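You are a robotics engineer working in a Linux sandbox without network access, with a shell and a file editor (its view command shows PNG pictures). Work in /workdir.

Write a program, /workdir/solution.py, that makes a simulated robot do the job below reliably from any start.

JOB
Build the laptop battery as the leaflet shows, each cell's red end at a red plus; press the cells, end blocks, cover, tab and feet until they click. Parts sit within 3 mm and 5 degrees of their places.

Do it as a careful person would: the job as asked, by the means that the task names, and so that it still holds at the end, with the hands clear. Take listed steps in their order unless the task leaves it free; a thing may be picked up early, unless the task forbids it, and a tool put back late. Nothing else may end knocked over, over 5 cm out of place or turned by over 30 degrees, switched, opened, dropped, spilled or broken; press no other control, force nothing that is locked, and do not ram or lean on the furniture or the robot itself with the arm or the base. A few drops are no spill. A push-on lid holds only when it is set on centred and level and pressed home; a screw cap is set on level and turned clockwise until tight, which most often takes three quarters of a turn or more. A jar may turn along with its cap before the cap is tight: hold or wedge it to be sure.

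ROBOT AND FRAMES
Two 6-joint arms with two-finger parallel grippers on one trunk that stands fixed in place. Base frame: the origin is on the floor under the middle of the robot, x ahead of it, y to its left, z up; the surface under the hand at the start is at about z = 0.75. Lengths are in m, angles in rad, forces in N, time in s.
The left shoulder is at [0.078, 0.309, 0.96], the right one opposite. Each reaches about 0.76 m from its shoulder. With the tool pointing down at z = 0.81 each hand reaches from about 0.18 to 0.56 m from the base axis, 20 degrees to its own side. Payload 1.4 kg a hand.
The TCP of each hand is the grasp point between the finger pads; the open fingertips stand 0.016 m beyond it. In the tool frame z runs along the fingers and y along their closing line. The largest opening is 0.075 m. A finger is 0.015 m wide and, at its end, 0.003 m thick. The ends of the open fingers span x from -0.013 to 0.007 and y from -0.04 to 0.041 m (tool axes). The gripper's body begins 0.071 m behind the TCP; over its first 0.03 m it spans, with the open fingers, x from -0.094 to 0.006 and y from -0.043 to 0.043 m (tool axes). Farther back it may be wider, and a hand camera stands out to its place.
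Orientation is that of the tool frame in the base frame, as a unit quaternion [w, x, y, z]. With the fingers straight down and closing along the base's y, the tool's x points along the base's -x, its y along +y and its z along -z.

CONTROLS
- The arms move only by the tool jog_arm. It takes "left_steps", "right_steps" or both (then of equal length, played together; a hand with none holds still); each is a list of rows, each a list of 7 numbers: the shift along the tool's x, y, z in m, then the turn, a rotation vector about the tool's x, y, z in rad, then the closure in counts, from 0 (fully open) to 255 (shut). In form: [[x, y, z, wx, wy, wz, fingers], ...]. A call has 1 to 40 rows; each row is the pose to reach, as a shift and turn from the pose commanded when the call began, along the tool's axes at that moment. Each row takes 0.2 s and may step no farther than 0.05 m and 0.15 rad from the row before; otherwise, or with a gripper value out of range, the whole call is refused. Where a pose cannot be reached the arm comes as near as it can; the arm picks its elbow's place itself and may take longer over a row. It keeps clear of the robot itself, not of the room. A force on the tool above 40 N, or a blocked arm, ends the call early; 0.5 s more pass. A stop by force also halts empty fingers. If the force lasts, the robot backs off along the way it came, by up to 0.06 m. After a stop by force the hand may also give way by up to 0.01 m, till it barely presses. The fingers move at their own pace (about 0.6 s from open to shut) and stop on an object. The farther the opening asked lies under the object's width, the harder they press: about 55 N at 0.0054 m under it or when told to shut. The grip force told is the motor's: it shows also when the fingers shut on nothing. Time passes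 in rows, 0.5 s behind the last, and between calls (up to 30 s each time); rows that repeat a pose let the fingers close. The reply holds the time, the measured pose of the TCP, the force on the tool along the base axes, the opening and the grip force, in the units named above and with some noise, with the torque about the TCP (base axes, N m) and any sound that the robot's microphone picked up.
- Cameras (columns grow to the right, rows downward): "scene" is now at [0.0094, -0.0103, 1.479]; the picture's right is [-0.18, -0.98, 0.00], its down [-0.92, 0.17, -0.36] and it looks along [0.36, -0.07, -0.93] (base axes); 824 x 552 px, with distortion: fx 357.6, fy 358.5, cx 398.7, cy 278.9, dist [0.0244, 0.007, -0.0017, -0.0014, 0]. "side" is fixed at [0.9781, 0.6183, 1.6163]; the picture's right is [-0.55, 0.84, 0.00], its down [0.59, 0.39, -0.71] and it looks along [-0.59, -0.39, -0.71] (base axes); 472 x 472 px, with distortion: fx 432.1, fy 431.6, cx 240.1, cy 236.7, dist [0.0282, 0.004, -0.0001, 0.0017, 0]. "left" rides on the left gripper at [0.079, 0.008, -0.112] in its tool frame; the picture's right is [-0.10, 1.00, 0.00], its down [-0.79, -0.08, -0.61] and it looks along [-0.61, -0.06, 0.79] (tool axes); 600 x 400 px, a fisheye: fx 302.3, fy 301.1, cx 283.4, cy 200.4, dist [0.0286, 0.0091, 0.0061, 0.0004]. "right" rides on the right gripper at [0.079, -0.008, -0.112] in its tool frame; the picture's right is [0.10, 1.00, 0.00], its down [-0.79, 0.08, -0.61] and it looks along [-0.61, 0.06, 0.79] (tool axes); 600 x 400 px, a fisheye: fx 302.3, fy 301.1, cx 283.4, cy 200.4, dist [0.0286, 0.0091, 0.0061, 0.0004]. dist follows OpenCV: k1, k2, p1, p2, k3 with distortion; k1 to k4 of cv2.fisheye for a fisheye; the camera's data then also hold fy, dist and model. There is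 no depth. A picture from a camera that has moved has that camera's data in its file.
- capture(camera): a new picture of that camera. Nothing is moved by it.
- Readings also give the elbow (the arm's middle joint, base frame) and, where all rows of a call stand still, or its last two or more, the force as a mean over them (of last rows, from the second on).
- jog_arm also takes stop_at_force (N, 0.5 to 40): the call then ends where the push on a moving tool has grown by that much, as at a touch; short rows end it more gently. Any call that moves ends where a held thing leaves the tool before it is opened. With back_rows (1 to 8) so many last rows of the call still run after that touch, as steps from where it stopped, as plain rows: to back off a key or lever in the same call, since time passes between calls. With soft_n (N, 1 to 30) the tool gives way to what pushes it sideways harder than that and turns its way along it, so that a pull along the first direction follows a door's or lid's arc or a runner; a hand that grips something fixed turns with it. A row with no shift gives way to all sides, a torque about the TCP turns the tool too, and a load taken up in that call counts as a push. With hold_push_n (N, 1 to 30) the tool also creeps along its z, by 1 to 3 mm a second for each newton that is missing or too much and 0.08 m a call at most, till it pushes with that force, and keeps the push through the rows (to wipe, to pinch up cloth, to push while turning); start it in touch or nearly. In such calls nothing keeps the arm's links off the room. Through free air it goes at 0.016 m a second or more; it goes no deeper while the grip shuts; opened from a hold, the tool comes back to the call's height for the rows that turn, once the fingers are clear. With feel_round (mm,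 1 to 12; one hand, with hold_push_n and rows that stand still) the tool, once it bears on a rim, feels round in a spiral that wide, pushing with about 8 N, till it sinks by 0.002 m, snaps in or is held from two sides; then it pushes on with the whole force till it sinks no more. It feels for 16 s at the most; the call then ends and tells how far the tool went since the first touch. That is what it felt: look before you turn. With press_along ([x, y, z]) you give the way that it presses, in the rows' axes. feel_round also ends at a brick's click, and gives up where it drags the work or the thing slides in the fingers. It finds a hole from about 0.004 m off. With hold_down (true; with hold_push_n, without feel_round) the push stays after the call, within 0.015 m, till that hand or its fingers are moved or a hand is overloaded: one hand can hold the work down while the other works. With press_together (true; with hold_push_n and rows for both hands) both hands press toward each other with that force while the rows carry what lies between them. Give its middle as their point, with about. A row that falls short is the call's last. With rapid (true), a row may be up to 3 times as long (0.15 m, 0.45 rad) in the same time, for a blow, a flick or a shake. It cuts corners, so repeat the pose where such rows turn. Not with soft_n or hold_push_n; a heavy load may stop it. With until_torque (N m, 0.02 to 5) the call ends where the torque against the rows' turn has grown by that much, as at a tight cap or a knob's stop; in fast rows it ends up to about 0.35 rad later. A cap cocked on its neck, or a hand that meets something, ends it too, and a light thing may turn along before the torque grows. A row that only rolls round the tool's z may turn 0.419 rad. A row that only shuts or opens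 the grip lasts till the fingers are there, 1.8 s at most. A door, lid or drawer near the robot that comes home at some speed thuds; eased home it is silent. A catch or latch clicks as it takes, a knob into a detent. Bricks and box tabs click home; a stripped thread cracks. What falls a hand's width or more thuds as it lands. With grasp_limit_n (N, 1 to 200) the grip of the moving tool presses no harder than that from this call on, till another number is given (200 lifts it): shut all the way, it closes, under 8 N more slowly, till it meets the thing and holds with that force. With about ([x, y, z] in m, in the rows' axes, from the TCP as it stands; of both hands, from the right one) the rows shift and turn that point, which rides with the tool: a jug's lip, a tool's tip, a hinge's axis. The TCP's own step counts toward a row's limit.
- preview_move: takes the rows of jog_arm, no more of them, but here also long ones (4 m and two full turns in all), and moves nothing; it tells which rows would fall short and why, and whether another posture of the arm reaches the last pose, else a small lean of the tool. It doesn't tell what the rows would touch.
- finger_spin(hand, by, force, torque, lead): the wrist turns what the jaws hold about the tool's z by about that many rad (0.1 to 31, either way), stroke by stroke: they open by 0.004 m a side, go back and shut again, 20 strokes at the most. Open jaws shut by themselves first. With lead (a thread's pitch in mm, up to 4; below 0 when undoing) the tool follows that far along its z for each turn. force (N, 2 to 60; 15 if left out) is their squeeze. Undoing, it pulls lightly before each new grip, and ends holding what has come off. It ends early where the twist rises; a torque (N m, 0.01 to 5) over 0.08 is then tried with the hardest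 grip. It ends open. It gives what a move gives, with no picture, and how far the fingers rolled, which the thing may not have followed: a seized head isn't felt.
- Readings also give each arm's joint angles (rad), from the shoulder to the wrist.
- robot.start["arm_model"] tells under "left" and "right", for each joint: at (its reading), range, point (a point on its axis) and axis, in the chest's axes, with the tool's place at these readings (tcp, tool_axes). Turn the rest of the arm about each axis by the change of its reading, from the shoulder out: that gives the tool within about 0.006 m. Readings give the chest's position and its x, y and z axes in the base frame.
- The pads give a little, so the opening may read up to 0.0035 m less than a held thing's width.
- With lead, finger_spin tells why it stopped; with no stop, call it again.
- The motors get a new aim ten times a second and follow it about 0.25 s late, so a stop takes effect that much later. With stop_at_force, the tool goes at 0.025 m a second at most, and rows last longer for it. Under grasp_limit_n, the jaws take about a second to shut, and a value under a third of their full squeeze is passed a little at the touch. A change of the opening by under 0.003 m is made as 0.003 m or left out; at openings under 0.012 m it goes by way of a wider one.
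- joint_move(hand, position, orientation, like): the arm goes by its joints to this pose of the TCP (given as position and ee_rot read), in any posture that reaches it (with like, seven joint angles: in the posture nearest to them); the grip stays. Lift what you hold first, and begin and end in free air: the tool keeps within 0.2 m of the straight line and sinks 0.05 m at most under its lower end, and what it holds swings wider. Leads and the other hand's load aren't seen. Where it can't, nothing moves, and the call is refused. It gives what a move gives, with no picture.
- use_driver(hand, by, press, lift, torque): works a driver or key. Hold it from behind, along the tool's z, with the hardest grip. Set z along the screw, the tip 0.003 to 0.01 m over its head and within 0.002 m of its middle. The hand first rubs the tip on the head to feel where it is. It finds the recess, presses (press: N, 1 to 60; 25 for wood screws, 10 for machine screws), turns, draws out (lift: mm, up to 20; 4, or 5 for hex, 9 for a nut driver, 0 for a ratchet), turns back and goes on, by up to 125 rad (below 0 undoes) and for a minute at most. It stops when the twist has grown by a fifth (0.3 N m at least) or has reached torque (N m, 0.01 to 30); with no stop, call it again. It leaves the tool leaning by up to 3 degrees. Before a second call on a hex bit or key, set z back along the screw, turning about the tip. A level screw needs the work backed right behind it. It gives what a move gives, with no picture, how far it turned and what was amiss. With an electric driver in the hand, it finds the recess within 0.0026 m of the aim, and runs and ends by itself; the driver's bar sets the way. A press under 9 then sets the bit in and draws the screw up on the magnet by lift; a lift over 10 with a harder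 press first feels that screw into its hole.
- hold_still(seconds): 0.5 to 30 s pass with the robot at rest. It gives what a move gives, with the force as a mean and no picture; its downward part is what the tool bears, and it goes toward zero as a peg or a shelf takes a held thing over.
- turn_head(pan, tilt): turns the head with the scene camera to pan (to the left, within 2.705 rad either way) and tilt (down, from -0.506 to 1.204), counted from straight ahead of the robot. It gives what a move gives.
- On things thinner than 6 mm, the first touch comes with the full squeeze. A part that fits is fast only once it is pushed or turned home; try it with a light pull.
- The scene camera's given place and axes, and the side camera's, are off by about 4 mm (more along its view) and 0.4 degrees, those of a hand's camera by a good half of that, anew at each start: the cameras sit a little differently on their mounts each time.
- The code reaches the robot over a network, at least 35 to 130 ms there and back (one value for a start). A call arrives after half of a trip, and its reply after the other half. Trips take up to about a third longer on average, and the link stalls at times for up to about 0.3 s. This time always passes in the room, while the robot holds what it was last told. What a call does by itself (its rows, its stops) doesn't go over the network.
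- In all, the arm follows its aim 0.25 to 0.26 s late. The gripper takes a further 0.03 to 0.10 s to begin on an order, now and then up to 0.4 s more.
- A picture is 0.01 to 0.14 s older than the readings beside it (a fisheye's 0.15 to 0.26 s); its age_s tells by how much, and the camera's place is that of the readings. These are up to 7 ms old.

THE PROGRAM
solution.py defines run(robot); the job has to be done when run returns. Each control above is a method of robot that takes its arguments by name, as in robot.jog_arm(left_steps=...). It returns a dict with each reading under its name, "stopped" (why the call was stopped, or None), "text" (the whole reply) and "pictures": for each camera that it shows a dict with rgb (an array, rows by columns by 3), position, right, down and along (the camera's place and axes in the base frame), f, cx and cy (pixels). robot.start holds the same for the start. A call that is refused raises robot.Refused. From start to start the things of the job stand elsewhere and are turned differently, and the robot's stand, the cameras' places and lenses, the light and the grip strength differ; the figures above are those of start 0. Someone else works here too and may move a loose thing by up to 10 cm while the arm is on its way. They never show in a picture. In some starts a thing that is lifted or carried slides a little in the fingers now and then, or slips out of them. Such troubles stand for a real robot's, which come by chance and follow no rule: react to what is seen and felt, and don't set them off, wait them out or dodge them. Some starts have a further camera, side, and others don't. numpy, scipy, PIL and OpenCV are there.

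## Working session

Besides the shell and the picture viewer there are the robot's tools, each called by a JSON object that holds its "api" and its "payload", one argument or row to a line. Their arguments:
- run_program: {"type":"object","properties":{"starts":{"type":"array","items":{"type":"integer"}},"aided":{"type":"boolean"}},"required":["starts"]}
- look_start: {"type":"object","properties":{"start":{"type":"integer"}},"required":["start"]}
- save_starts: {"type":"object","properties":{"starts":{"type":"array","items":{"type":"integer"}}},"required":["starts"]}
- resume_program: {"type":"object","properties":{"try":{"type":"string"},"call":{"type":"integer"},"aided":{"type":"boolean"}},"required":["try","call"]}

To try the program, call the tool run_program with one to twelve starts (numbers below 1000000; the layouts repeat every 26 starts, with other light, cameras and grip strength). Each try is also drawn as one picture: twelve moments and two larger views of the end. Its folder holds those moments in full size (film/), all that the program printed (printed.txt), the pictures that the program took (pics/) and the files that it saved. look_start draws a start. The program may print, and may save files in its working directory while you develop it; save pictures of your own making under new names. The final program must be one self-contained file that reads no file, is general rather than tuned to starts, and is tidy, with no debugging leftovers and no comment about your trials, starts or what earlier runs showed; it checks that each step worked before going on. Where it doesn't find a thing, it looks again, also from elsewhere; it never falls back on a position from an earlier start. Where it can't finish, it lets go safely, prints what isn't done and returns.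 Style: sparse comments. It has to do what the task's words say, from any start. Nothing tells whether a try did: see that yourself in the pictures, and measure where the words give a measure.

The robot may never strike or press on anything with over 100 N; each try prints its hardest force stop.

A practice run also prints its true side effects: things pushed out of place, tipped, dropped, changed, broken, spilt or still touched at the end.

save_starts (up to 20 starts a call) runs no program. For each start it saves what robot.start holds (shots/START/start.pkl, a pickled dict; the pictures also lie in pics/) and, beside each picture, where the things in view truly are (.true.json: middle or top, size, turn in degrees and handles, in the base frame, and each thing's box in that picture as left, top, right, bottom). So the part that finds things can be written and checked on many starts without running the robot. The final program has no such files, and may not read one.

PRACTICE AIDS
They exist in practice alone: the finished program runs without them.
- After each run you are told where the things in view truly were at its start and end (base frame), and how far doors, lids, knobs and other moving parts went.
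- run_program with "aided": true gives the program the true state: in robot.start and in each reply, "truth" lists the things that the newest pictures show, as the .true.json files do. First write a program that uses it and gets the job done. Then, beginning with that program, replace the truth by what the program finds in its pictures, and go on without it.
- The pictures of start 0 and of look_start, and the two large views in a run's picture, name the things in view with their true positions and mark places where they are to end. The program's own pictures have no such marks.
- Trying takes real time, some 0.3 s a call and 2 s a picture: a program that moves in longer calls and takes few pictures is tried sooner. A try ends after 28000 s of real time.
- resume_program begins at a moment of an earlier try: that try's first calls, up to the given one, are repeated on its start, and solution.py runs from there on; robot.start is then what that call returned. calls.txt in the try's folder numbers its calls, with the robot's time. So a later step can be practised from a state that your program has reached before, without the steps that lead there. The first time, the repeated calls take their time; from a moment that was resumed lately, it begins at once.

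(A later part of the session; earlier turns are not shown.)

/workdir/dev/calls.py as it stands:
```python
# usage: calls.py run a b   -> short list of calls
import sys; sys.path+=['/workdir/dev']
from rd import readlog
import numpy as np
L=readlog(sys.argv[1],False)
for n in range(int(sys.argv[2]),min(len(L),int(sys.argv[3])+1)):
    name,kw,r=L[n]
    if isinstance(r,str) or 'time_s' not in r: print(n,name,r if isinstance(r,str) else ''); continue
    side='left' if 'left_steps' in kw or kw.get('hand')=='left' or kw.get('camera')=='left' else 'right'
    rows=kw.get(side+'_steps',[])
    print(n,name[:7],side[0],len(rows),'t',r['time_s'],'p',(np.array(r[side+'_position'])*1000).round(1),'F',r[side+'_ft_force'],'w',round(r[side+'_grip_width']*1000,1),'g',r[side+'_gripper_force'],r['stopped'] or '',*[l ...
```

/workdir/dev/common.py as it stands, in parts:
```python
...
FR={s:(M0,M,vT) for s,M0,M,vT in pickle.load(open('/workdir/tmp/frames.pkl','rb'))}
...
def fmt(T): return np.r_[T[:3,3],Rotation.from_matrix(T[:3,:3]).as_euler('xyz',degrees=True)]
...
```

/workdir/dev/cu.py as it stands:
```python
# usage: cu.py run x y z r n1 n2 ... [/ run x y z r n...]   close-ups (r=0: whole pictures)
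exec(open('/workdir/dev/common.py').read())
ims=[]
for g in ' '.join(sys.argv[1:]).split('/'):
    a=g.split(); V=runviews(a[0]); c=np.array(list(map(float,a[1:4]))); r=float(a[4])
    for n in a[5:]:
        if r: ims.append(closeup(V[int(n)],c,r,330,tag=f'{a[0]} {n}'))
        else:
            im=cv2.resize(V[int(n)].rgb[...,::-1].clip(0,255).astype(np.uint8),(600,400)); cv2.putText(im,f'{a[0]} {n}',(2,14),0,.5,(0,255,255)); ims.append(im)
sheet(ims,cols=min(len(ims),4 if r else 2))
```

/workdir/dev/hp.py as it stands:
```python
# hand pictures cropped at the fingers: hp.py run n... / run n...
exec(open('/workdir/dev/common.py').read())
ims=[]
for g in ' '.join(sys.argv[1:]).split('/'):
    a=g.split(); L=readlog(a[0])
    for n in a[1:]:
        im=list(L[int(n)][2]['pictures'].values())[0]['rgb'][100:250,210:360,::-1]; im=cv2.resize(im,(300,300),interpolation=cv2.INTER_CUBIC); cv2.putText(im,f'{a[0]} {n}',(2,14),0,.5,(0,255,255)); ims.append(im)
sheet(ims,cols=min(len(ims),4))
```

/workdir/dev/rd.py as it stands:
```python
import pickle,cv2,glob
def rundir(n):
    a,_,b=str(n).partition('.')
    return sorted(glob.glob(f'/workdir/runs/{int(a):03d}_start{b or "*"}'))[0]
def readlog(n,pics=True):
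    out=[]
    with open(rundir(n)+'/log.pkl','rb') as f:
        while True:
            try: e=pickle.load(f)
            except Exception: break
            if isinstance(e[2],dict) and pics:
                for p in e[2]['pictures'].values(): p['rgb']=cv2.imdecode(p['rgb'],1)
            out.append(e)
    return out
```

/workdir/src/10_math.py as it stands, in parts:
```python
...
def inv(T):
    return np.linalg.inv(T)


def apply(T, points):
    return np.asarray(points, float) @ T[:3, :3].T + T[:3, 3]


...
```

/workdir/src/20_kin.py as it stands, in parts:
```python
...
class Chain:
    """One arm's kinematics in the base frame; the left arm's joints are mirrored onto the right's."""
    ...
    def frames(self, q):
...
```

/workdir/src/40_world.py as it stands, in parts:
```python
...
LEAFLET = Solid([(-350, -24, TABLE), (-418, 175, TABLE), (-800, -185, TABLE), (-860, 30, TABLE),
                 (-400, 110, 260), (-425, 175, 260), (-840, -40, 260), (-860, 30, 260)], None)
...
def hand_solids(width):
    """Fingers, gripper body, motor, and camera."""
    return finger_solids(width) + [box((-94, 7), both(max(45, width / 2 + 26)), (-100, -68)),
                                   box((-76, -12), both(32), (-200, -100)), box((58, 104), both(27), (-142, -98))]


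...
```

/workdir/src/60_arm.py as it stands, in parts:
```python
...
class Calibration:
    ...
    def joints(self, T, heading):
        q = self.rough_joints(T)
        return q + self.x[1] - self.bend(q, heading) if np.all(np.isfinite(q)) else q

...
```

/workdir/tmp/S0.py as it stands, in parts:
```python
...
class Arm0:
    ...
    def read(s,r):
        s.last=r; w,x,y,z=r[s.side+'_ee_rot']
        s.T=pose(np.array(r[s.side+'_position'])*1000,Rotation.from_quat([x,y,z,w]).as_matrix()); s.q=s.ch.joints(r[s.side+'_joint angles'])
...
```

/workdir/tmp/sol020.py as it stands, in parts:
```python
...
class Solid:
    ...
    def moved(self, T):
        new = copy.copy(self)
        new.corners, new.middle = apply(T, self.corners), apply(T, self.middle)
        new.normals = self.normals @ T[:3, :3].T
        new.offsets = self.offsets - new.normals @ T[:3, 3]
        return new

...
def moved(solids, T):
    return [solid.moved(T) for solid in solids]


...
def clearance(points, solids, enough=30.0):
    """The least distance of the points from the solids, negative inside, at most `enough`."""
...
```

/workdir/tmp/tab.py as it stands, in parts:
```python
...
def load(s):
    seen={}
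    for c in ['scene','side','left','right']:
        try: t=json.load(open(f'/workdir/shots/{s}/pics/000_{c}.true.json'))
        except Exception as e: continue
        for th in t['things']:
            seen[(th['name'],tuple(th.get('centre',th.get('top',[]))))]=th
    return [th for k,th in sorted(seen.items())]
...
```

{"api": "run_program", "payload": {
  "starts": [1,0,3,8,12,20],
  "aided": true
}}

```text
start 1: the program ran to its end; ended at 722 s after 377 calls; force stops 0; side effects: none; picture: runs/024_start1/film.png
truly, at the start (base frame, m): red protection board middle [0.522, -0.286, 0.769], turned -8.0 degrees; yellow thermal cutout middle [0.352, -0.237, 0.769], turned 107.0 degrees; green round cell middle [0.374, 0.28, 0.769], turned -88.0 degrees; green round cell middle [0.343, 0.181, 0.769], turned 86.0 degrees; green round cell middle [0.432, 0.281, 0.769], turned 92.0 degrees; green round cell middle [0.434, 0.185, 0.769], turned -88.0 degrees; green round cell middle [0.49, 0.283, 0.769], turned -88.0 degrees; green round cell middle [0.515, 0.189, 0.771], turned 150.0 degrees; blue contact block middle [0.433, -0.308, 0.767], turned 14.0 degrees; white charge gauge middle [0.316, -0.034, 0.757], turned 172.0 degrees; black battery cover middle [0.381, 0.002, 0.768], turned -88.0 degrees; orange release tab middle [0.471, -0.363, 0.755], turned 172.0 degrees; grey battery foot middle [0.313, 0.063, 0.755], turned 157.0 degrees; grey battery foot middle [0.439, -0.184, 0.765], turned -178.0 degrees; battery mat board middle [0.439, 0.003, 0.758], turned -88.0 degrees; grey battery shell middle [0.479, 0.005, 0.768], turned -88.0 degrees
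truly, at the end (base frame, m): red protection board middle [0.479, 0.034, 0.772], turned 92.0 degrees; yellow thermal cutout middle [0.481, -0.064, 0.772], turned 93.0 degrees; green round cell middle [0.496, 0.005, 0.772], turned -88.0 degrees; green round cell middle [0.46, 0.073, 0.772], turned -88.0 degrees; green round cell middle [0.499, -0.064, 0.772], turned -89.0 degrees; green round cell middle [0.494, 0.074, 0.772], turned -88.0 degrees; green round cell middle [0.462, 0.004, 0.772], turned -90.0 degrees; green round cell middle [0.464, -0.065, 0.772], turned -89.0 degrees; blue contact block middle [0.483, -0.111, 0.773], turned 92.0 degrees; white charge gauge middle [0.476, 0.12, 0.773], turned 91.0 degrees; black battery cover middle [0.479, 0.005, 0.779], turned -88.0 degrees; orange release tab middle [0.492, 0.005, 0.79], turned 92.0 degrees; grey battery foot middle [0.477, 0.087, 0.79], turned -89.0 degrees; grey battery foot middle [0.482, -0.077, 0.79], turned 92.0 degrees; battery leaflet middle [0.462, 0.59, 0.883], turned -68.0 degrees; top key middle [0.589, 0.366, 0.774], slid to -0.0 (shut 0.0, open 0.002)
truly, parts that move: num key slides from 0 (shut) to 2 (open) mm: -0 at the start, -0 to -0 on the way, -0 at the end; prt key slides from 0 (shut) to 2 (open) mm: -0 at the start, -0 to -0 on the way, -0 at the end; top key slides from 0 (shut) to 2 (open) mm: -0 at the start, -0 to -0 on the way, -0 at the end; power button slides from 0 (shut) to 1 (open) mm: -0 at the start, -0 to -0 on the way, -0 at the end; f five key slides from 0 (shut) to 2 (open) mm: -0 at the start, -0 to -0 on the way, -0 at the end; louder button slides from 0 (shut) to 1 (open) mm: -0 at the start, -0 to -0 on the way, -0 at the end; quieter button slides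 from 0 (shut) to 1 (open) mm: -0 at the start, -0 to -0 on the way, -0 at the end; f one key slides from 0 (shut) to 2 (open) mm: -0 at the start, -0 to -0 on the way, -0 at the end
The battery is built.
calls 377 sim s 722 MB 169 real s 672 cpu s 40

start 0: the program ran to its end; ended at 600 s after 306 calls; force stops 0; side effects: none; picture: runs/024_start0/film.png
truly, at the start (base frame, m): red protection board middle [0.422, -0.228, 0.769], turned -153.0 degrees; yellow thermal cutout middle [0.471, -0.338, 0.754], turned 88.0 degrees; green round cell middle [0.431, 0.255, 0.769], turned -104.0 degrees; green round cell middle [0.408, 0.162, 0.769], turned 76.0 degrees; green round cell middle [0.488, 0.241, 0.769], turned 76.0 degrees; green round cell middle [0.464, 0.148, 0.769], turned -104.0 degrees; green round cell middle [0.544, 0.227, 0.769], turned -104.0 degrees; green round cell middle [0.52, 0.134, 0.769], turned -104.0 degrees; blue contact block middle [0.337, -0.332, 0.767], turned 153.0 degrees; white charge gauge middle [0.326, -0.382, 0.757], turned -95.0 degrees; black battery cover middle [0.314, -0.025, 0.768], turned -103.0 degrees; orange release tab middle [0.241, -0.318, 0.763], turned 23.0 degrees; grey battery foot middle [0.523, -0.031, 0.765], turned -21.0 degrees; grey battery foot middle [0.297, -0.249, 0.765], turned -88.0 degrees; battery mat board middle [0.42, -0.029, 0.758], turned -104.0 degrees; grey battery shell middle [0.459, -0.038, 0.768], turned -104.0 degrees
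truly, at the end (base frame, m): red protection board middle [0.465, -0.009, 0.772], turned -104.0 degrees; yellow thermal cutout middle [0.471, -0.338, 0.754], turned 88.0 degrees; green round cell middle [0.458, 0.033, 0.772], turned -104.0 degrees; green round cell middle [0.458, -0.109, 0.772], turned -104.0 degrees; green round cell middle [0.475, -0.042, 0.772], turned -105.0 degrees; green round cell middle [0.492, 0.025, 0.772], turned -105.0 degrees; green round cell middle [0.425, -0.101, 0.772], turned -105.0 degrees; green round cell middle [0.442, -0.034, 0.773], turned -105.0 degrees; blue contact block middle [0.43, -0.15, 0.773], turned -104.0 degrees; white charge gauge middle [0.487, 0.074, 0.773], turned 76.0 degrees; black battery cover middle [0.314, -0.025, 0.768], turned -103.0 degrees; orange release tab middle [0.24, -0.319, 0.762], turned 24.0 degrees; grey battery foot middle [0.523, -0.031, 0.765], turned -21.0 degrees; grey battery foot middle [0.297, -0.249, 0.765], turned -88.0 degrees; copper heat sink middle [0.563, -0.305, 0.766], turned -106.0 degrees; fan wheel middle [0.546, -0.354, 0.766], turned to -0.0 degrees (shut 0.0, open 360.0)
truly, parts that move: fan wheel turns from 0 (shut) to 360 (open) degrees: -0 at the start, -0 to -0 on the way, -0 at the end; f five key slides from 0 (shut) to 2 (open) mm: -0 at the start, -0 to -0 on the way, -0 at the end; f four key slides from 0 (shut) to 2 (open) mm: -0 at the start, -0 to -0 on the way, -0 at the end; louder button slides from 0 (shut) to 1 (open) mm: -0 at the start, -0 to -0 on the way, -0 at the end; quieter button slides from 0 (shut) to 1 (open) mm: -0 at the start, -0 to -0 on the way, -0 at the end; f one key slides from 0 (shut) to 2 (open) mm: -0 at the start, -0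 to -0 on the way, -0 at the end; power button slides from 0 (shut) to 1 (open) mm: -0 at the start, -0 to -0 on the way, -0 at the end; f six key slides from 0 (shut) to 2 (open) mm: -0 at the start, -0 to -0 on the way, -0 at the end
Trouble: the cutout has been moved
Trouble: the cutout has been moved
Trouble: the cutout has been moved
Trouble: the cutout has been moved
Trouble: the cutout has been moved
Trouble: the cutout has been moved
Trouble: the cutout has been moved
Trouble: the cutout has been moved
Not done: cutout, cover, left foot, right foot, tab
calls 306 sim s 600 MB 186 real s 535 cpu s 56

start 3: the program ran to its end; ended at 753 s after 403 calls; force stops 1, the hardest at 47 N; side effects: none; picture: runs/024_start3/film.png
truly, at the start (base frame, m): red protection board middle [0.476, -0.202, 0.769], turned -86.0 degrees; yellow thermal cutout middle [0.361, -0.244, 0.759], turned -62.0 degrees; green round cell middle [0.343, 0.296, 0.769], turned -82.0 degrees; green round cell middle [0.356, 0.201, 0.769], turned 98.0 degrees; green round cell middle [0.4, 0.304, 0.769], turned 98.0 degrees; green round cell middle [0.414, 0.209, 0.769], turned -82.0 degrees; green round cell middle [0.458, 0.312, 0.769], turned -82.0 degrees; green round cell middle [0.493, 0.233, 0.769], turned 119.0 degrees; blue contact block middle [0.388, -0.354, 0.757], turned 178.0 degrees; white charge gauge middle [0.463, -0.319, 0.757], turned 176.0 degrees; black battery cover middle [0.356, 0.005, 0.768], turned 106.0 degrees; orange release tab middle [0.407, -0.158, 0.765], turned -77.0 degrees; grey battery foot middle [0.56, -0.033, 0.762], turned 99.0 degrees; grey battery foot middle [0.368, -0.167, 0.765], turned -87.0 degrees; battery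 mat board middle [0.439, 0.029, 0.758], turned -82.0 degrees; grey battery shell middle [0.479, 0.034, 0.768], turned -82.0 degrees
truly, at the end (base frame, m): red protection board middle [0.476, -0.203, 0.769], turned -86.0 degrees; yellow thermal cutout middle [0.361, -0.244, 0.759], turned -62.0 degrees; green round cell middle [0.485, 0.034, 0.774], turned -84.0 degrees; green round cell middle [0.468, 0.035, 0.782], turned -84.0 degrees; green round cell middle [0.492, -0.035, 0.774], turned -84.0 degrees; green round cell middle [0.477, 0.102, 0.773], turned -83.0 degrees; green round cell middle [0.443, 0.098, 0.777], turned -83.0 degrees; green round cell middle [0.495, 0.234, 0.769], turned 119.0 degrees; blue contact block middle [0.48, -0.083, 0.777], turned 96.0 degrees; white charge gauge middle [0.455, 0.147, 0.776], turned -84.0 degrees; black battery cover middle [0.355, 0.005, 0.768], turned 106.0 degrees; orange release tab middle [0.406, -0.158, 0.765], turned -77.0 degrees; grey battery foot middle [0.562, -0.033, 0.761], turned 98.0 degrees; grey battery foot middle [0.367, -0.167, 0.765], turned -87.0 degrees; battery leaflet middle [0.397, 0.614, 0.883], turned -62.0 degrees; top key middle [0.548, 0.406, 0.774], slid to -0.0 (shut 0.0, open 0.002)
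truly, parts that move: top key slides from 0 (shut) to 2 (open) mm: -0 at the start, -0 to -0 on the way, -0 at the end; f five key slides from 0 (shut) to 2 (open) mm: -0 at the start, -0 to -0 on the way, -0 at the end; f four key slides from 0 (shut) to 2 (open) mm: -0 at the start, -0 to -0 on the way, -0 at the end; louder button slides from 0 (shut) to 1 (open) mm: -0 at the start, -0 to -0 on the way, -0 at the end; quieter button slides from 0 (shut) to 1 (open) mm: -0 at the start, -0 to -0 on the way, -0 at the end; fan wheel turns from 0 (shut) to 360 (open) degrees: -0 at the start, -0 to -0 on the way, -0 at the end; f one key slides from 0 (shut) to 2 (open) mm: -0 at the start, -0 to -0 on the way, -0 at the end; f six key slides from 0 (shut) to 2 (open) mm: -0 at the start, -0 to -0 on the way, -0 at the end
Trouble: the cell 5 is not seated
Trouble: the cell 5 does not go in
Trouble: something is in the way of the left hand
Trouble: something is in the way of the left hand
Trouble: something is in the way of the left hand
Trouble: the shell is out of its brackets
Trouble: something is in the way of the left hand
Trouble: the cell has been moved
Not done: cell 5, cell 6, board, cutout, cover, left foot, right foot, tab
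calls 403 sim s 753 MB 183 real s 754 cpu s 48

start 8: the program ran to its end; ended at 881 s after 434 calls; force stops 1, the hardest at 48 N; side effects: none; picture: runs/024_start8/film.png
truly, at the start (base frame, m): red protection board middle [0.556, -0.22, 0.769], turned -114.0 degrees; yellow thermal cutout middle [0.369, -0.302, 0.759], turned 151.0 degrees; green round cell middle [0.404, 0.321, 0.769], turned 105.0 degrees; green round cell middle [0.436, 0.227, 0.769], turned 86.0 degrees; green round cell middle [0.5, 0.319, 0.769], turned 86.0 degrees; green round cell middle [0.493, 0.223, 0.769], turned -94.0 degrees; green round cell middle [0.615, 0.317, 0.759], turned 84.0 degrees; green round cell middle [0.551, 0.219, 0.769], turned -94.0 degrees; blue contact block middle [0.363, -0.259, 0.767], turned 170.0 degrees; white charge gauge middle [0.487, -0.337, 0.757], turned 37.0 degrees; black battery cover middle [0.423, 0.046, 0.768], turned -94.0 degrees; orange release tab middle [0.345, 0.034, 0.755], turned 92.0 degrees; grey battery foot middle [0.351, -0.18, 0.762], turned 70.0 degrees; grey battery foot middle [0.478, -0.184, 0.765], turned 109.0 degrees; battery mat board middle [0.481, 0.042, 0.758], turned -94.0 degrees; grey battery shell middle [0.521, 0.039, 0.768], turned -94.0 degrees
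truly, at the end (base frame, m): red protection board middle [0.523, 0.07, 0.772], turned -94.0 degrees; yellow thermal cutout middle [0.515, -0.029, 0.772], turned 86.0 degrees; green round cell middle [0.503, 0.041, 0.772], turned -95.0 degrees; green round cell middle [0.508, 0.11, 0.772], turned -94.0 degrees; green round cell middle [0.538, 0.038, 0.772], turned -95.0 degrees; green round cell middle [0.542, 0.107, 0.772], turned -95.0 degrees; green round cell middle [0.499, -0.028, 0.772], turned -95.0 degrees; green round cell middle [0.533, -0.03, 0.772], turned -95.0 degrees; blue contact block middle [0.513, -0.076, 0.773], turned 86.0 degrees; white charge gauge middle [0.528, 0.155, 0.773], turned 86.0 degrees; black battery cover middle [0.52, 0.04, 0.779], turned -94.0 degrees; orange release tab middle [0.345, 0.034, 0.755], turned 92.0 degrees; grey battery foot middle [0.35, -0.18, 0.761], turned 72.0 degrees; grey battery foot middle [0.478, -0.184, 0.765], turned 109.0 degrees; battery leaflet middle [0.56, 0.623, 0.883], turned -74.0 degrees
truly, parts that move: f five key slides from 0 (shut) to 2 (open) mm: -0 at the start, -0 to -0 on the way, -0 at the end; louder button slides from 0 (shut) to 1 (open) mm: -0 at the start, -0 to -0 on the way, -0 at the end; quieter button slides from 0 (shut) to 1 (open) mm: -0 at the start, -0 to -0 on the way, -0 at the end; fan wheel turns from 0 (shut) to 360 (open) degrees: -0 at the start, -0 to -0 on the way, -0 at the end; f two key slides from 0 (shut) to 2 (open) mm: -0 at the start, -0 to -0 on the way, -0 at the end; f one key slides from 0 (shut) to 2 (open) mm: -0 at the start, -0 to -0 on the way, -0 at the end; mute button slides from 0 (shut) to 1 (open) mm: -0 at the start, -0 to -0 on the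 way, -0 at the end; power button slides from 0 (shut) to 1 (open) mm: -0 at the start, -0 to -0 on the way, -0 at the end
Trouble: the foot has been moved
Trouble: the foot has been moved
Trouble: the foot has been moved
Trouble: the foot has been moved
Trouble: the foot has been moved
Trouble: the foot has been moved
Trouble: the foot has been moved
Trouble: the foot has been moved
Not done: left foot, right foot, tab
calls 434 sim s 881 MB 182 real s 746 cpu s 63

start 12: the program ran to its end; ended at 820 s after 421 calls; force stops 0; side effects: none; picture: runs/024_start12/film.png
truly, at the start (base frame, m): red protection board middle [0.562, -0.261, 0.769], turned 104.0 degrees; yellow thermal cutout middle [0.582, -0.015, 0.759], turned -47.0 degrees; green round cell middle [0.345, 0.31, 0.769], turned -80.0 degrees; green round cell middle [0.332, 0.205, 0.77], turned 13.0 degrees; green round cell middle [0.403, 0.32, 0.769], turned 100.0 degrees; green round cell middle [0.419, 0.225, 0.769], turned -80.0 degrees; green round cell middle [0.481, 0.329, 0.769], turned -70.0 degrees; green round cell middle [0.476, 0.235, 0.769], turned -80.0 degrees; blue contact block middle [0.491, -0.153, 0.767], turned 154.0 degrees; white charge gauge middle [0.41, -0.339, 0.757], turned -170.0 degrees; black battery cover middle [0.387, 0.024, 0.768], turned 113.0 degrees; orange release tab middle [0.362, -0.159, 0.755], turned -150.0 degrees; grey battery foot middle [0.457, -0.345, 0.755], turned 149.0 degrees; grey battery foot middle [0.531, -0.324, 0.755], turned 54.0 degrees; battery leaflet middle [0.39, 0.629, 0.883], turned -60.0 degrees; top key middle [0.546, 0.426, 0.774], slid to -0.0 (shut 0.0, open 0.002)
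truly, at the end (base frame, m): red protection board middle [0.484, 0.082, 0.772], turned -80.0 degrees; yellow thermal cutout middle [0.501, -0.014, 0.772], turned -81.0 degrees; green round cell middle [0.506, 0.056, 0.772], turned -80.0 degrees; green round cell middle [0.472, 0.05, 0.772], turned -81.0 degrees; green round cell middle [0.461, 0.118, 0.772], turned -80.0 degrees; green round cell middle [0.495, 0.124, 0.772], turned -80.0 degrees; green round cell middle [0.484, -0.018, 0.772], turned -81.0 degrees; green round cell middle [0.518, -0.012, 0.772], turned -81.0 degrees; blue contact block middle [0.509, -0.061, 0.773], turned -81.0 degrees; white charge gauge middle [0.47, 0.167, 0.773], turned -81.0 degrees; black battery cover middle [0.489, 0.053, 0.779], turned -80.0 degrees; orange release tab middle [0.502, 0.055, 0.79], turned -80.0 degrees; grey battery foot middle [0.475, 0.134, 0.79], turned 99.0 degrees; grey battery foot middle [0.503, -0.028, 0.79], turned 99.0 degrees; battery leaflet middle [0.39, 0.629, 0.883], turned -60.0 degrees; top key middle [0.546, 0.426, 0.774], slid to -0.0 (shut 0.0, open 0.002)
truly, parts that move: top key slides from 0 (shut) to 2 (open) mm: -0 at the start, -0 to -0 on the way, -0 at the end; f five key slides from 0 (shut) to 2 (open) mm: -0 at the start, -0 to -0 on the way, -0 at the end; f four key slides from 0 (shut) to 2 (open) mm: -0 at the start, -0 to -0 on the way, -0 at the end; louder button slides from 0 (shut) to 1 (open) mm: -0 at the start, -0 to -0 on the way, -0 at the end; quieter button slides from 0 (shut) to 1 (open) mm: -0 at the start, -0 to -0 on the way, -0 at the end; fan wheel turns from 0 (shut) to 360 (open) degrees: -0 at the start, -0 to -0 on the way, -0 at the end; f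 two key slides from 0 (shut) to 2 (open) mm: -0 at the start, -0 to -0 on the way, -0 at the end; f one key slides from 0 (shut) to 2 (open) mm: -0 at the start, -0 to -0 on the way, -0 at the end
Trouble: the board is not seated
Trouble: there is no way to grasp the board
Trouble: there is no way to grasp the board
Trouble: there is no way to grasp the board
The battery is built.
calls 421 sim s 820 MB 179 real s 777 cpu s 56

start 20: the program ran to its end; ended at 709 s after 395 calls; force stops 2, the hardest at 40 N; side effects: none; picture: runs/024_start20/film.png
truly, at the start (base frame, m): red protection board middle [0.516, -0.361, 0.759], turned -151.0 degrees; yellow thermal cutout middle [0.33, -0.317, 0.759], turned -129.0 degrees; green round cell middle [0.296, 0.278, 0.769], turned -48.0 degrees; green round cell middle [0.342, 0.172, 0.769], turned 97.0 degrees; green round cell middle [0.356, 0.265, 0.769], turned 101.0 degrees; green round cell middle [0.4, 0.179, 0.769], turned -83.0 degrees; green round cell middle [0.461, 0.321, 0.769], turned -19.0 degrees; green round cell middle [0.457, 0.186, 0.769], turned -83.0 degrees; blue contact block middle [0.563, -0.263, 0.766], turned 132.0 degrees; white charge gauge middle [0.402, -0.19, 0.767], turned -157.0 degrees; black battery cover middle [0.364, -0.008, 0.768], turned -83.0 degrees; orange release tab middle [0.36, -0.21, 0.765], turned -40.0 degrees; grey battery foot middle [0.304, -0.07, 0.755], turned 73.0 degrees; grey battery foot middle [0.531, -0.064, 0.765], turned -21.0 degrees; battery mat board middle [0.422, -0.001, 0.758], turned -83.0 degrees; grey battery shell middle [0.461, 0.003, 0.768], turned -83.0 degrees
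truly, at the end (base frame, m): red protection board middle [0.457, 0.034, 0.772], turned -83.0 degrees; yellow thermal cutout middle [0.469, -0.064, 0.772], turned -83.0 degrees; green round cell middle [0.47, 0.074, 0.772], turned -83.0 degrees; green round cell middle [0.452, -0.067, 0.772], turned -84.0 degrees; green round cell middle [0.444, 0.002, 0.772], turned -83.0 degrees; green round cell middle [0.486, -0.063, 0.772], turned -82.0 degrees; green round cell middle [0.435, 0.07, 0.772], turned -83.0 degrees; green round cell middle [0.478, 0.006, 0.772], turned -84.0 degrees; blue contact block middle [0.474, -0.111, 0.773], turned 97.0 degrees; white charge gauge middle [0.447, 0.118, 0.773], turned -84.0 degrees; black battery cover middle [0.461, 0.004, 0.779], turned -83.0 degrees; orange release tab middle [0.474, 0.005, 0.79], turned -83.0 degrees; grey battery foot middle [0.471, -0.078, 0.79], turned 97.0 degrees; grey battery foot middle [0.451, 0.085, 0.79], turned -84.0 degrees; battery leaflet middle [0.462, 0.612, 0.883], turned -68.0 degrees; top key middle [0.538, 0.373, 0.774], slid to -0.0 (shut 0.0, open 0.002)
truly, parts that move: top key slides from 0 (shut) to 2 (open) mm: -0 at the start, -0 to -0 on the way, -0 at the end; power button slides from 0 (shut) to 1 (open) mm: -0 at the start, -0 to -0 on the way, -0 at the end; f five key slides from 0 (shut) to 2 (open) mm: -0 at the start, -0 to -0 on the way, -0 at the end; louder button slides from 0 (shut) to 1 (open) mm: -0 at the start, -0 to -0 on the way, -0 at the end; quieter button slides from 0 (shut) to 1 (open) mm: -0 at the start, -0 to -0 on the way, -0 at the end; f one key slides from 0 (shut) to 2 (open) mm: -0 at the start, -0 to -0 on the way, -0 at the end; f two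 key slides from 0 (shut) to 2 (open) mm: -0 at the start, -0 to -0 on the way, -0 at the end; fan wheel turns from 0 (shut) to 360 (open) degrees: -0 at the start, -0 to -0 on the way, -0 at the end
Trouble: the left arm stopped short: stopped in row 14 (left hand): the force on the tool passed its limit at 40 N (the readings are from after the stop); the commanded pose is now the measured one
The battery is built.
calls 395 sim s 709 MB 176 real s 659 cpu s 44
```

```bash
cd /workdir
cat > dev/d.sh <<'EOF'
#!/bin/bash
# d.sh run start from to [exclude-regex]
awk -v a=$3 -v b=$4 '$1>=a && $1<=b' /workdir/runs/$(printf %03d $1)_start$2/dbg.txt | grep -Ev "${5:-^$}" | sed 's/-0\.0/0/g; s/\.0\b//g' | cut -c1-150
EOF
chmod +x dev/d.sh; grep -n "=====" runs/024_start3/dbg.txt | tail -2; dev/d.sh 24 3 168 250 ' look |width'; echo; grep "=====" runs/024_start0/dbg.txt | tail -1;  grep "=====" runs/024_start8/dbg.txt | tail -1; grep -e "=====" -e TROUBLE runs/024_start12/dbg.txt | tail -10; grep TROUBLE runs/024_start20/dbg.txt | cut -c1-50
```

```text
132:149 ===== cell 4 
153:173 ===== cell 5 
169 shell 0.71/546 [-0.8 -0.8 0.1 -0.4 -0.1 -0.1] 
169 refine cell 0.52/191 True [-70.5 -18.4 20.3 0 -0.6 1.6] TRUE [-69.6 -18.1 19] y0 t4
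169 in seat [-0.7 -0.6 8.2 0 -0.6 1.6] 
171 touch [-1.5 -1.7 -4.4 -0.4 0.6 0.1] 
172 press 14 [0.5 -1 -5.7 -0.5 0.1 -0.1] ['heard: snap'] 
173 ===== cell 5 
175 measure cell 0.84 True [-181.8 -97.9 9 0 0 180] TRUE [-182.9 -98.1 9] y-180 t3
175 refine cell 0.74/167 True [-182.1 -98.1 8.8 0 -0.9 -179.9] TRUE [-182.9 -98.1 9] y-180 t3
175 plan left 1.60 True take [-190.1 -98.1 21.7 -180 -7.1 0.1] leave [7.4 -19.2 31.7 173.9 -8 -179.2] 
178 refine cell 0.53/205 True [-181.8 -98.2 8.7 0 -0.4 -179.9] TRUE [-182.9 -98.1 9] y-180 t3
179 landed [-0.8 -0.2 -0.4 0.2 0.2 -0.1] 
181 hold 0.49/153 [-0.4 -0.2 0 0 1.7 0] 17.00 
185 hold 0.29/155 [-0.1 0.1 -0.1 0 0.9 0.1] 17.00 
185 hold 0.30/145 [-2.8 0 1.8 0 5.5 0.2] 17.00 
187 eased in [1 1] [1.8 -1.3 -1.6 -0.5 -0.4 0.1] [] 
188 rose [3.3 0.4 5.4 -0.2 -0.7 0.2] 
193 shell 0.69/652 [-0.3 -0.5 0 -0.2 -0.1 0] 
193 refine cell 0.55/176 True [-1.2 -18.2 20.7 0 -4 1.2] TRUE [-0.9 -17.7 19] y0 t7
193 in seat [-0.8 -0.3 8.7 0 -4 1.2] 
195 touch [-1.7 -1.9 -4.9 -0.6 0.6 -0.4] 
196 press 14 [-0.1 -1 -2.2 -0.3 0.1 0.1] [] 
197 press 20 [-0.4 -0.8 0 -0.2 0.1 0] [] 
198 press 26 [-0.2 -0.5 0 -0.5 0.2 0] [] 
199 press 31 [0.3 -1.4 0.1 -0.3 0.1 0] [] 
200 press 36 [0.5 -1.4 -0.1 -0.3 0.1 0] [] 
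203 shell 0.70/692 [-0.2 -0.5 0.2 -0.1 -0.1 0] 
203 refine cell 0.52/170 True [-1.2 -18.2 17.5 0 -5.5 0.8] TRUE [-0.9 -17.7 16] y-1 t10
203 in seat [-0.8 -0.4 5.5 0 -5.5 0.8] 
203 TROUBLE the cell 5 is not seated 
205 measure cell 0.97 True [1.1 -16.5 13 12.5 -9.8 -0.8] TRUE [-0.9 -17.7 16] y-1 t10
205 refine cell 0.46/159 True [0.7 -16.3 13.6 12.2 -8.9 -0.9] TRUE [-0.9 -17.7 16] y-1 t10
207 measure cell 0.94 True [0.3 -16.2 14.2 17.5 -12.4 -1.1] TRUE [-0.9 -17.7 16] y-1 t10
207 refine cell 0.46/165 True [-0.4 -16.6 15 17.3 -9.8 -1.5] TRUE [-0.9 -17.7 16] y-1 t10
207 plan left 0.77 True take [3.2 -16.3 28.6 -178.2 17.8 178.7] leave [5.5 -17.8 31.8 -180 8 180] 
210 refine cell 0.47/194 True [0.8 -18 15 17.3 -8.9 -0.8] TRUE [-0.9 -17.7 16] y-1 t10
211 landed [0.4 0.7 -0.4 -0.1 0 -0.1] 
213 hold 0.36/128 [-0.2 -0.7 -0.3 -0.1 -0.1 -0.4] 17.00 
218 hold 0.19/157 [0.1 0.2 0 0 -0.2 0.1] 17.00 
218 hold 0.19/158 [0.3 0.2 -0.4 0 0.1 0] 17.00 
220 eased in [1 1] [-2.9 2.2 4 0.4 0.3 0.5] [] 
225 hold 0.18/152 [-0.6 0.3 -0.1 0 3 0.2] 17.00 
225 hold 0.19/151 [-1.5 0.2 1.4 0 2.4 0.2] 17.00 
227 eased in [-1 -1] [2.6 0.8 5.8 -0.2 -0.2 -0.4] [] 
231 hold 0.22/152 [-0.6 0.3 -0.1 0 2.8 0.3] 17.00 
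231 hold 0.23/151 [-0.7 0.3 0.1 0.1 2.7 0.4] 17.00 
233 eased in [-1 1] [0.9 3.6 3.1 0.4 0.1 0.3] [] 
238 hold 0.22/159 [0 0.2 -0.1 0 0 -0.1] 17.00 
238 hold 0.22/158 [0.4 0.3 -0.7 0 0.3 -0.1] 17.00 
240 eased in [1 -1] [-3 1.7 3.4 0.5 0.6 0.5] [] 
245 hold 0.24/157 [-0.5 0 -0.2 0 2.7 0] 17.00 
245 hold 0.24/156 [-0.5 0 -0.2 0 2.7 0] 17.00 
245 TROUBLE the cell 5 does not go in 
248 hold 0.19/156 [0 -0.1 0 0 0.1 0.1] 17.00 
248 hold 0.20/153 [0.5 -0.2 -0.8 0 0.4 0.1] 17.00 
249 set down [0.5 -0.5 7.5 0 0.1 0] 

241 ===== cutout 
331 ===== left foot 
229 ===== board 
256 TROUBLE the board is not seated 
258 TROUBLE there is no way to grasp the board 
262 TROUBLE there is no way to grasp the board 
264 TROUBLE there is no way to grasp the board 
284 ===== cutout 
305 ===== cover 
347 ===== left foot 
372 ===== right foot 
397 ===== tab 
166 TROUBLE the left arm stopped short: stopped in
```

```bash
cd /workdir && grep -h -B1 " rose" runs/024_*/dbg.txt | grep -v '^--' | sed 's/eased in \[[^]]*\]//; s/-0\.0/0/g' | awk '{printf "%s %s %s %s %s  %s", $1,$2,$3,$4,$5,(NR%2?"":"\n")}'; echo; dev/d.sh 24 0 242 252; echo; dev/d.sh 24 8 332 342; echo; dev/d.sh 24 12 240 284 ' look |width|hold'; echo; dev/d.sh 24 20 150 175 ' look |width'
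```

```text
235 [0.7 -1.2 -2.2 -0.2  236 rose [0.5 0.1 1.0  
251 [-0.8 -0.2 -1.7 0  252 rose [-0.2 0.3 1.9  
271 [-0.4 0.2 -2.4 0.2  272 rose [-0.4 0.8 -0.5  
142 [-0.4 -1.4 -2.0 -0.2  143 rose [-0.4 -0.7 0.4  
250 [2.4 -0.3 -2.5 -0.1  251 rose [1.9 0.7 3.0  
278 [0.4 -0.3 -2.2 0.1  279 rose [1.1 1.9 2.2  
299 [0.9 -0.6 -2.4 0.0  300 rose [0.6 0.3 0.6  
275 [0.9 -0.8 -1.6 0.1  276 rose [1.7 0 2.2  
296 [-0.4 -0.4 -2.2 0.1  297 rose [-0.2 0.2 -0.1  
135 [-0.3 -1.5 -1.6 -0.7  136 rose [-0.5 -0.8 3.2  
187 [1.8 -1.3 -1.6 -0.5  188 rose [3.3 0.4 5.4  
275 [0.7 -1.0 -3.2 0.0  276 rose [0.8 -0.4 0.8  
300 [0.7 0.2 -3.2 0.0  301 rose [0.6 0.3 -0.1  

243 look r 0.62/156 0.68/145 [0.5 -1.6 -1.1 -0.2 -0.1 -0.1] 
243 measure cutout 0.95 True [287.6 85.4 -5.5 90 0 -166.9] TRUE [287.5 84.2 -6] y-168 t90
243 refine cutout 0.57/153 True [287.5 85.3 -5.5 89.6 0 -167.2] TRUE [287.5 84.2 -6] y-168 t90
245 look r 0.62/209 0.57/163 [-0.1 -0.2 -0.3 0 0 -0.1] 
245 measure cutout 0.89 True [287.2 85.3 -5.5 90 0 -167.2] TRUE [287.5 84.2 -6] y-168 t90
245 refine cutout 0.54/155 True [287.4 85.3 -5.5 89.9 -0.2 -167.1] TRUE [287.5 84.2 -6] y-168 t90
245 plan right 12.93 False take [289.7 75.4 8.9 179.7 40.1 -77.2] leave [261.2 -15.1 19 -180 40 -150] 
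248 look r 0.62/81 0.61/41 [-0.7 2.1 1.6 0.3 0.1 -0.1] 
248 refine cutout 0.52/113 False [287.6 85 -5.5 90.2 -0.2 -167.8] TRUE [287.5 84.2 -6] y-168 t90
248 TROUBLE the cutout has been moved 
251 look r 0.63/154 0.71/189 [-0.1 -0.9 0.7 -0.1 0.1 0] 
251 measure cutout 0.93 True [287.2 85.1 -5.5 90 0 -167.8] TRUE [287.5 84.2 -6] y-168 t90
251 refine cutout 0.55/146 True [287.4 85.2 -5.5 90 0 -167.6] TRUE [287.5 84.2 -6] y-168 t90

333 look r 0.71/396 0.84/16 [-1 0.8 0.2 0.2 0.1 0] 
333 measure foot 1.04 True [230.1 -155.3 1.2 -24.2 -6.8 165.3] TRUE [230.6 -155.2 1] y166 t25
333 refine foot 0.40/104 True [230.6 -155.8 1.2 -25 -6.7 165.6] TRUE [230.6 -155.2 1] y166 t25
335 look r 0.55/214 0.00/0 [0.2 -1 -0.1 -0.1 -0.1 -0.2] 
335 measure foot 0.91 True [230.3 -155.6 1.2 23.9 6.6 -14.5] TRUE [230.6 -155.2 1] y166 t25
335 refine foot 0.47/124 True [230.5 -155.5 1.1 24.1 5.9 -15.8] TRUE [230.6 -155.2 1] y166 t25
335 plan left 0.63 True take [229.5 -163.8 13.6 172.3 39.9 -110.8] leave [-82.6 -2.8 45.7 180 16 -90] 
341 look l 0.70/304 0.61/117 [0.9 -0.3 0 0 -0.1 0] 
341 refine foot 0.42/111 False [230.6 -155.7 1.1 24 6 -16.3] TRUE [230.6 -155.2 1] y166 t25
341 TROUBLE the foot has been moved 

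241 landed [0.4 -0.6 -1.4 -0.2 0.2 -0.1] 
250 eased in [1 1] [2.4 -0.3 -2.5 -0.1 -0.1 -0.3] [] 
251 rose [1.9 0.7 3 -0.1 0 -0.3] 
256 shell 0.67/741 [-1.4 -0.6 0 -0.2 -0.3 -0.2] 
256 refine board 0.53/456 False [-30.6 0.3 11.7 0 0.1 0.1] TRUE [-30.5 -0.1 12] y0 t0
256 TROUBLE the board is not seated 
258 measure board 0.87 True [-30 5 8.8 166.2 1.5 178.8] TRUE [-30.5 -0.1 12] y0 t0
258 refine board 0.63/462 True [-32.1 3.6 8.8 -6.4 -1.9 -178.5] TRUE [-30.5 -0.1 12] y0 t0
258 TROUBLE there is no way to grasp the board 
262 measure board 1.16 True [-30.5 0.3 10.1 1.9 1.3 179.5] TRUE [-30.5 -0.1 12] y0 t0
262 refine board 0.70/518 True [-30 0.4 10.9 -0.6 0.7 179.8] TRUE [-30.5 -0.1 12] y0 t0
262 TROUBLE there is no way to grasp the board 
264 measure board 1.15 True [-30.3 0.7 9.1 1.2 1.5 179.4] TRUE [-30.5 -0.1 12] y0 t0
264 refine board 0.68/506 True [-29.8 0.4 10.8 -0.8 1.3 179.5] TRUE [-30.5 -0.1 12] y0 t0
264 TROUBLE there is no way to grasp the board 
266 measure board 1.15 True [-30.2 0.5 9.7 2.4 0.5 179.9] TRUE [-30.5 -0.1 12] y0 t0
266 refine board 0.70/460 True [-30.1 -0.1 11.2 1 0.6 179.9] TRUE [-30.5 -0.1 12] y0 t0
266 plan left 6.87 True take [-34.6 -1.4 32.8 174.5 24.5 177.6] leave [-35.1 -0.7 36.7 180 24 180] 
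268 refine board 0.54/335 True [-29.4 -0.3 11.3 0.8 0.4 -180] TRUE [-30.5 -0.1 12] y0 t0
269 landed [-1.9 0.5 -0.1 -0.1 0.2 0] 
278 eased in [1 1] [0.4 -0.3 -2.2 0.1 0.3 0.1] [] 
279 rose [1.1 1.9 2.2 0.4 0 -0.1] 
284 shell 0.61/612 [-0.9 -0.6 -0.2 0.2 -0.1 -0.2] 
284 refine board 0.68/435 True [-30.3 -0.1 11.7 0.2 0.3 -179.9] TRUE [-30.5 -0.1 12] y0 t0
284 in seat [0.6 0.5 -0.2 -0.2 -0.3 0.2] 
284 ===== cutout 

150 eased in [1 1] [0 -1.5 -0.2 -0.5 -0.3 0.1] [] 
158 shell 0.77/965 [-0.4 -0.6 0.1 0.1 0.1 0.1] 
158 refine cell 0.54/189 True [67.4 18.9 16.5 0 0.5 0.8] TRUE [69.3 16 19] y0 t7
158 in seat [-1.2 1.9 4.5 0 0.5 0.7] 
160 touch [0.3 -0.3 1.3 0 0 0] 
161 press 14 [-0.5 1.9 -3.6 0.3 0 0] [] 
162 press 20 [-0.1 2.9 -3.1 0.4 -0.1 -0.1] ['heard: snap'] 
163 ===== cell 4 
166 TROUBLE the left arm stopped short: stopped in row 14 (left hand): the force on the tool passed its limit at 40 N (the readings are from after the
169 measure cell 0.84 True [-315.8 37.4 9 0 0 63.8] TRUE [-314.8 38 9] y64 t11
169 refine cell 0.46/195 True [-316.5 36.6 9 0 0.5 63.8] TRUE [-314.8 38 9] y64 t11
169 plan left 0.03 True take [-316.7 36.2 21.5 -180 3.5 -116.2] leave [-69.9 -17.9 31.5 -180 4 -179.9] 
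172 refine cell 0.37/219 True [-316.1 37 8.9 0 0.9 63.9] TRUE [-314.8 38 9] y64 t11
173 landed [1.2 0.3 0.7 0.1 -0.2 -0.5] 
175 hold 0.26/150 [-0.1 -0.1 -0.1 0 0.2 -0.1] 16.80 
```

```bash
cd /workdir && python3 dev/calls.py 24.20 163 170; cat > tmp/c1.py <<'EOF'
exec(open('/workdir/dev/common.py').read())
L=readlog('24.20',False); M=FR[20][0]; C=Chain('left')
for n in (165,166,167,168):
    r=L[n][2]; q=C.joints(r['left_joint angles']); T,pts,ax=C.frames(q); T=inv(M)@T
    print(n,fmt(T),q,[round(clearance(s.moved(T).corners,[LEAFLET],200)) for s in hand_solids(75)],apply(inv(M),pts[2:]).round())
print(L[166][2]['text'][:600])
EOF
python3 tmp/c1.py; ls runs/024_start20/film; python3 dev/cu.py 24.20 0 0 0 0 169 172
```

```text
163 jog_arm r 5 t 303.1 p [493.1 -46.8 825.8] F [0.2, 0.3, -4.4] w 6.0 g 0.2 
164 jog_arm r 25 t 308.8 p [ 199.5 -430.   959.5] F [4.9, -0.7, 1.1] w 6.0 g 0.2 
165 joint_m l 0 t 309.6 p [199.5 429.3 961.5] F [-0.1, -2.0, 0.4] w 26.7 g 0.1 
166 jog_arm l 17 t 312.9 p [515.9 362.1 901.2] F [0.7, 0.6, -2.1] w 75.0 g 0.0 stopped in row 14 (left hand): the force on the tool passed its limit at 40 N (the readings are from after the stop); the commanded pose is now the measured one
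167 joint_m l 0 t 313.8 p [520.5 362.9 914.2] F [0.2, 0.2, 2.0] w 75.0 g 0.0 
168 jog_arm l 17 t 317.9 p [488.9 317.4 830.9] F [-0.1, 0.5, 2.6] w 75.0 g 0.1 
169 capture 
170 jog_arm l 15 t 322.2 p [459.5 319.1 810.3] F [-0.2, 0.4, 2.1] w 28.2 g 0.1 
165 [-453.8  -208.54  201.35  180.      0.18  -96.94] [ 0.61 -0.18  2.06  1.26  0.    0.61] [188, 176, 200, 200, 155, 197, 200] [[-330. -387.  460.]
 [-448. -166.  442.]
 [-449. -165.  368.]
 [-449. -165.  368.]]
166 [-349.32   97.76  141.85  171.86   11.77  -95.2 ] [ 0.08  0.75  1.09  1.08 -0.13  0.05] [0, -8, 73, 75, 2, 24, 68] [[-335. -162.  393.]
 [-326.   89.  384.]
 [-325.  105.  312.]
 [-325.  105.  312.]]
167 [-349.54  102.11  154.18  171.29   13.75  -95.34] [ 0.08  0.73  1.08  1.08 -0.14  0.05] [1, -4, 75, 76, 7, 25, 71] [[-335. -167.  397.]
 [-325.   85.  396.]
 [-324.  103.  324.]
 [-324.  103.  324.]]
168 [-308.     65.43   71.37  178.62   -0.78  -95.51] [ 0.03  0.92  1.09  1.15 -0.02  0.01] [27, 13, 101, 102, 12, 50, 59] [[-322. -134.  361.]
 [-299.  112.  311.]
 [-300.  111.  237.]
 [-300.  111.  237.]]
time_s: 312.9
left_position: [0.5159, 0.3621, 0.9012]
left_ee_rot: [0.101, -0.022, 0.992, 0.073]
left_ft_force: [0.7, 0.6, -2.1]
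left_torque: [-0.06, 0.05, 0.06]
left_grip_width: 0.075
left_gripper_force: 0.0
left_joint angles: [-0.084, 0.752, 0.0, 1.093, 1.084, 1.702, -0.052]
left_elbow: [0.26, 0.3169, 1.1529]
right_position: [0.2, -0.4299, 0.9592]
right_ee_rot: [0.003, -0.004, 1.0, 0.001]
right_ft_force: [0.8, -0.4, -0.3]
right_torque: [0.02, 0.0, -0.02]
right_grip_width: 0.006
right_gripper_force: 0.0
right_joint angles: [-0.616, -0.18, 0.0, 2.07, 1.25, 1.567, -0.623]
right_elbow: [0.038, -
00_0s.png
01_29s.png
02_59s.png
03_100s.png
04_132s.png
05_174s.png
06_220s.png
07_277s.png
08_344s.png
09_476s.png
10_589s.png
11_709s.png
```

View /workdir/tmp/o1.png

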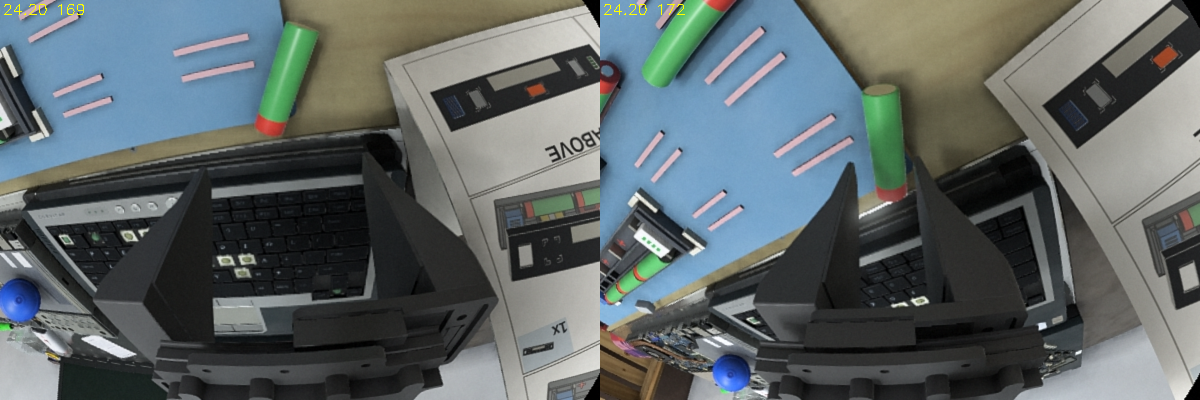

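```bash
cd /workdir && cat > tmp/c2.py <<'EOF'
exec(open('/workdir/dev/common.py').read())
import json
for s in range(26):
    M=FR[s][0]; o=set()
    for f in glob.glob(f'/workdir/shots/{s}/pics/*.true.json'):
        J=json.load(open(f)); J=J if isinstance(J,list) else [v for v in J.values() if isinstance(v,list)][0]
        for t in J:
            if 'leaflet' in t['name'] and 'centre' in t: o.add((*apply(inv(M),np.array(t['centre'])*1000).round().tolist(),round(t['yaw']-fmt(M)[5]),*t.get('size',[])))
    print(s,o)
EOF
python3 tmp/c2.py
```

```text
0 set()
1 set()
2 set()
3 set()
4 {(-586.0, -1.0, 123.0, 21, 0.42, 0.193, 0.265)}
5 set()
6 {(-586.0, 0.0, 123.0, 20, 0.42, 0.193, 0.265)}
7 set()
8 set()
9 {(-585.0, 4.0, 123.0, 20, 0.42, 0.193, 0.265)}
10 set()
11 {(-597.0, 5.0, 123.0, 18, 0.42, 0.193, 0.265)}
12 {(-585.0, 0.0, 123.0, 20, 0.42, 0.193, 0.265)}
13 {(-591.0, -6.0, 123.0, 21, 0.42, 0.193, 0.265)}
14 set()
15 set()
16 set()
17 set()
18 {(-586.0, 0.0, 123.0, 20, 0.42, 0.193, 0.265)}
19 {(-582.0, 0.0, 123.0, 20, 0.42, 0.193, 0.265)}
20 set()
21 {(-586.0, -6.0, 123.0, 20, 0.42, 0.193, 0.265)}
22 set()
23 {(-593.0, 2.0, 123.0, 19, 0.42, 0.193, 0.265)}
24 {(-585.0, -2.0, 123.0, 20, 0.42, 0.193, 0.265)}
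25 set()
```

```bash
cd /workdir && python3 -c "
import cv2,numpy as np
ims=[cv2.imread(f'runs/024_start20/film/{n}.png') for n in ('01_29s','07_277s','08_344s','11_709s')]
print(ims[0].shape)
h,w=ims[0].shape[:2]
cv2.imwrite('tmp/o1.png',np.hstack([cv2.resize(i[int(h*.15):int(h*.7),:int(w*.45)],(330,290)) for i in ims]))"
```

```text
(400, 640, 3)
```

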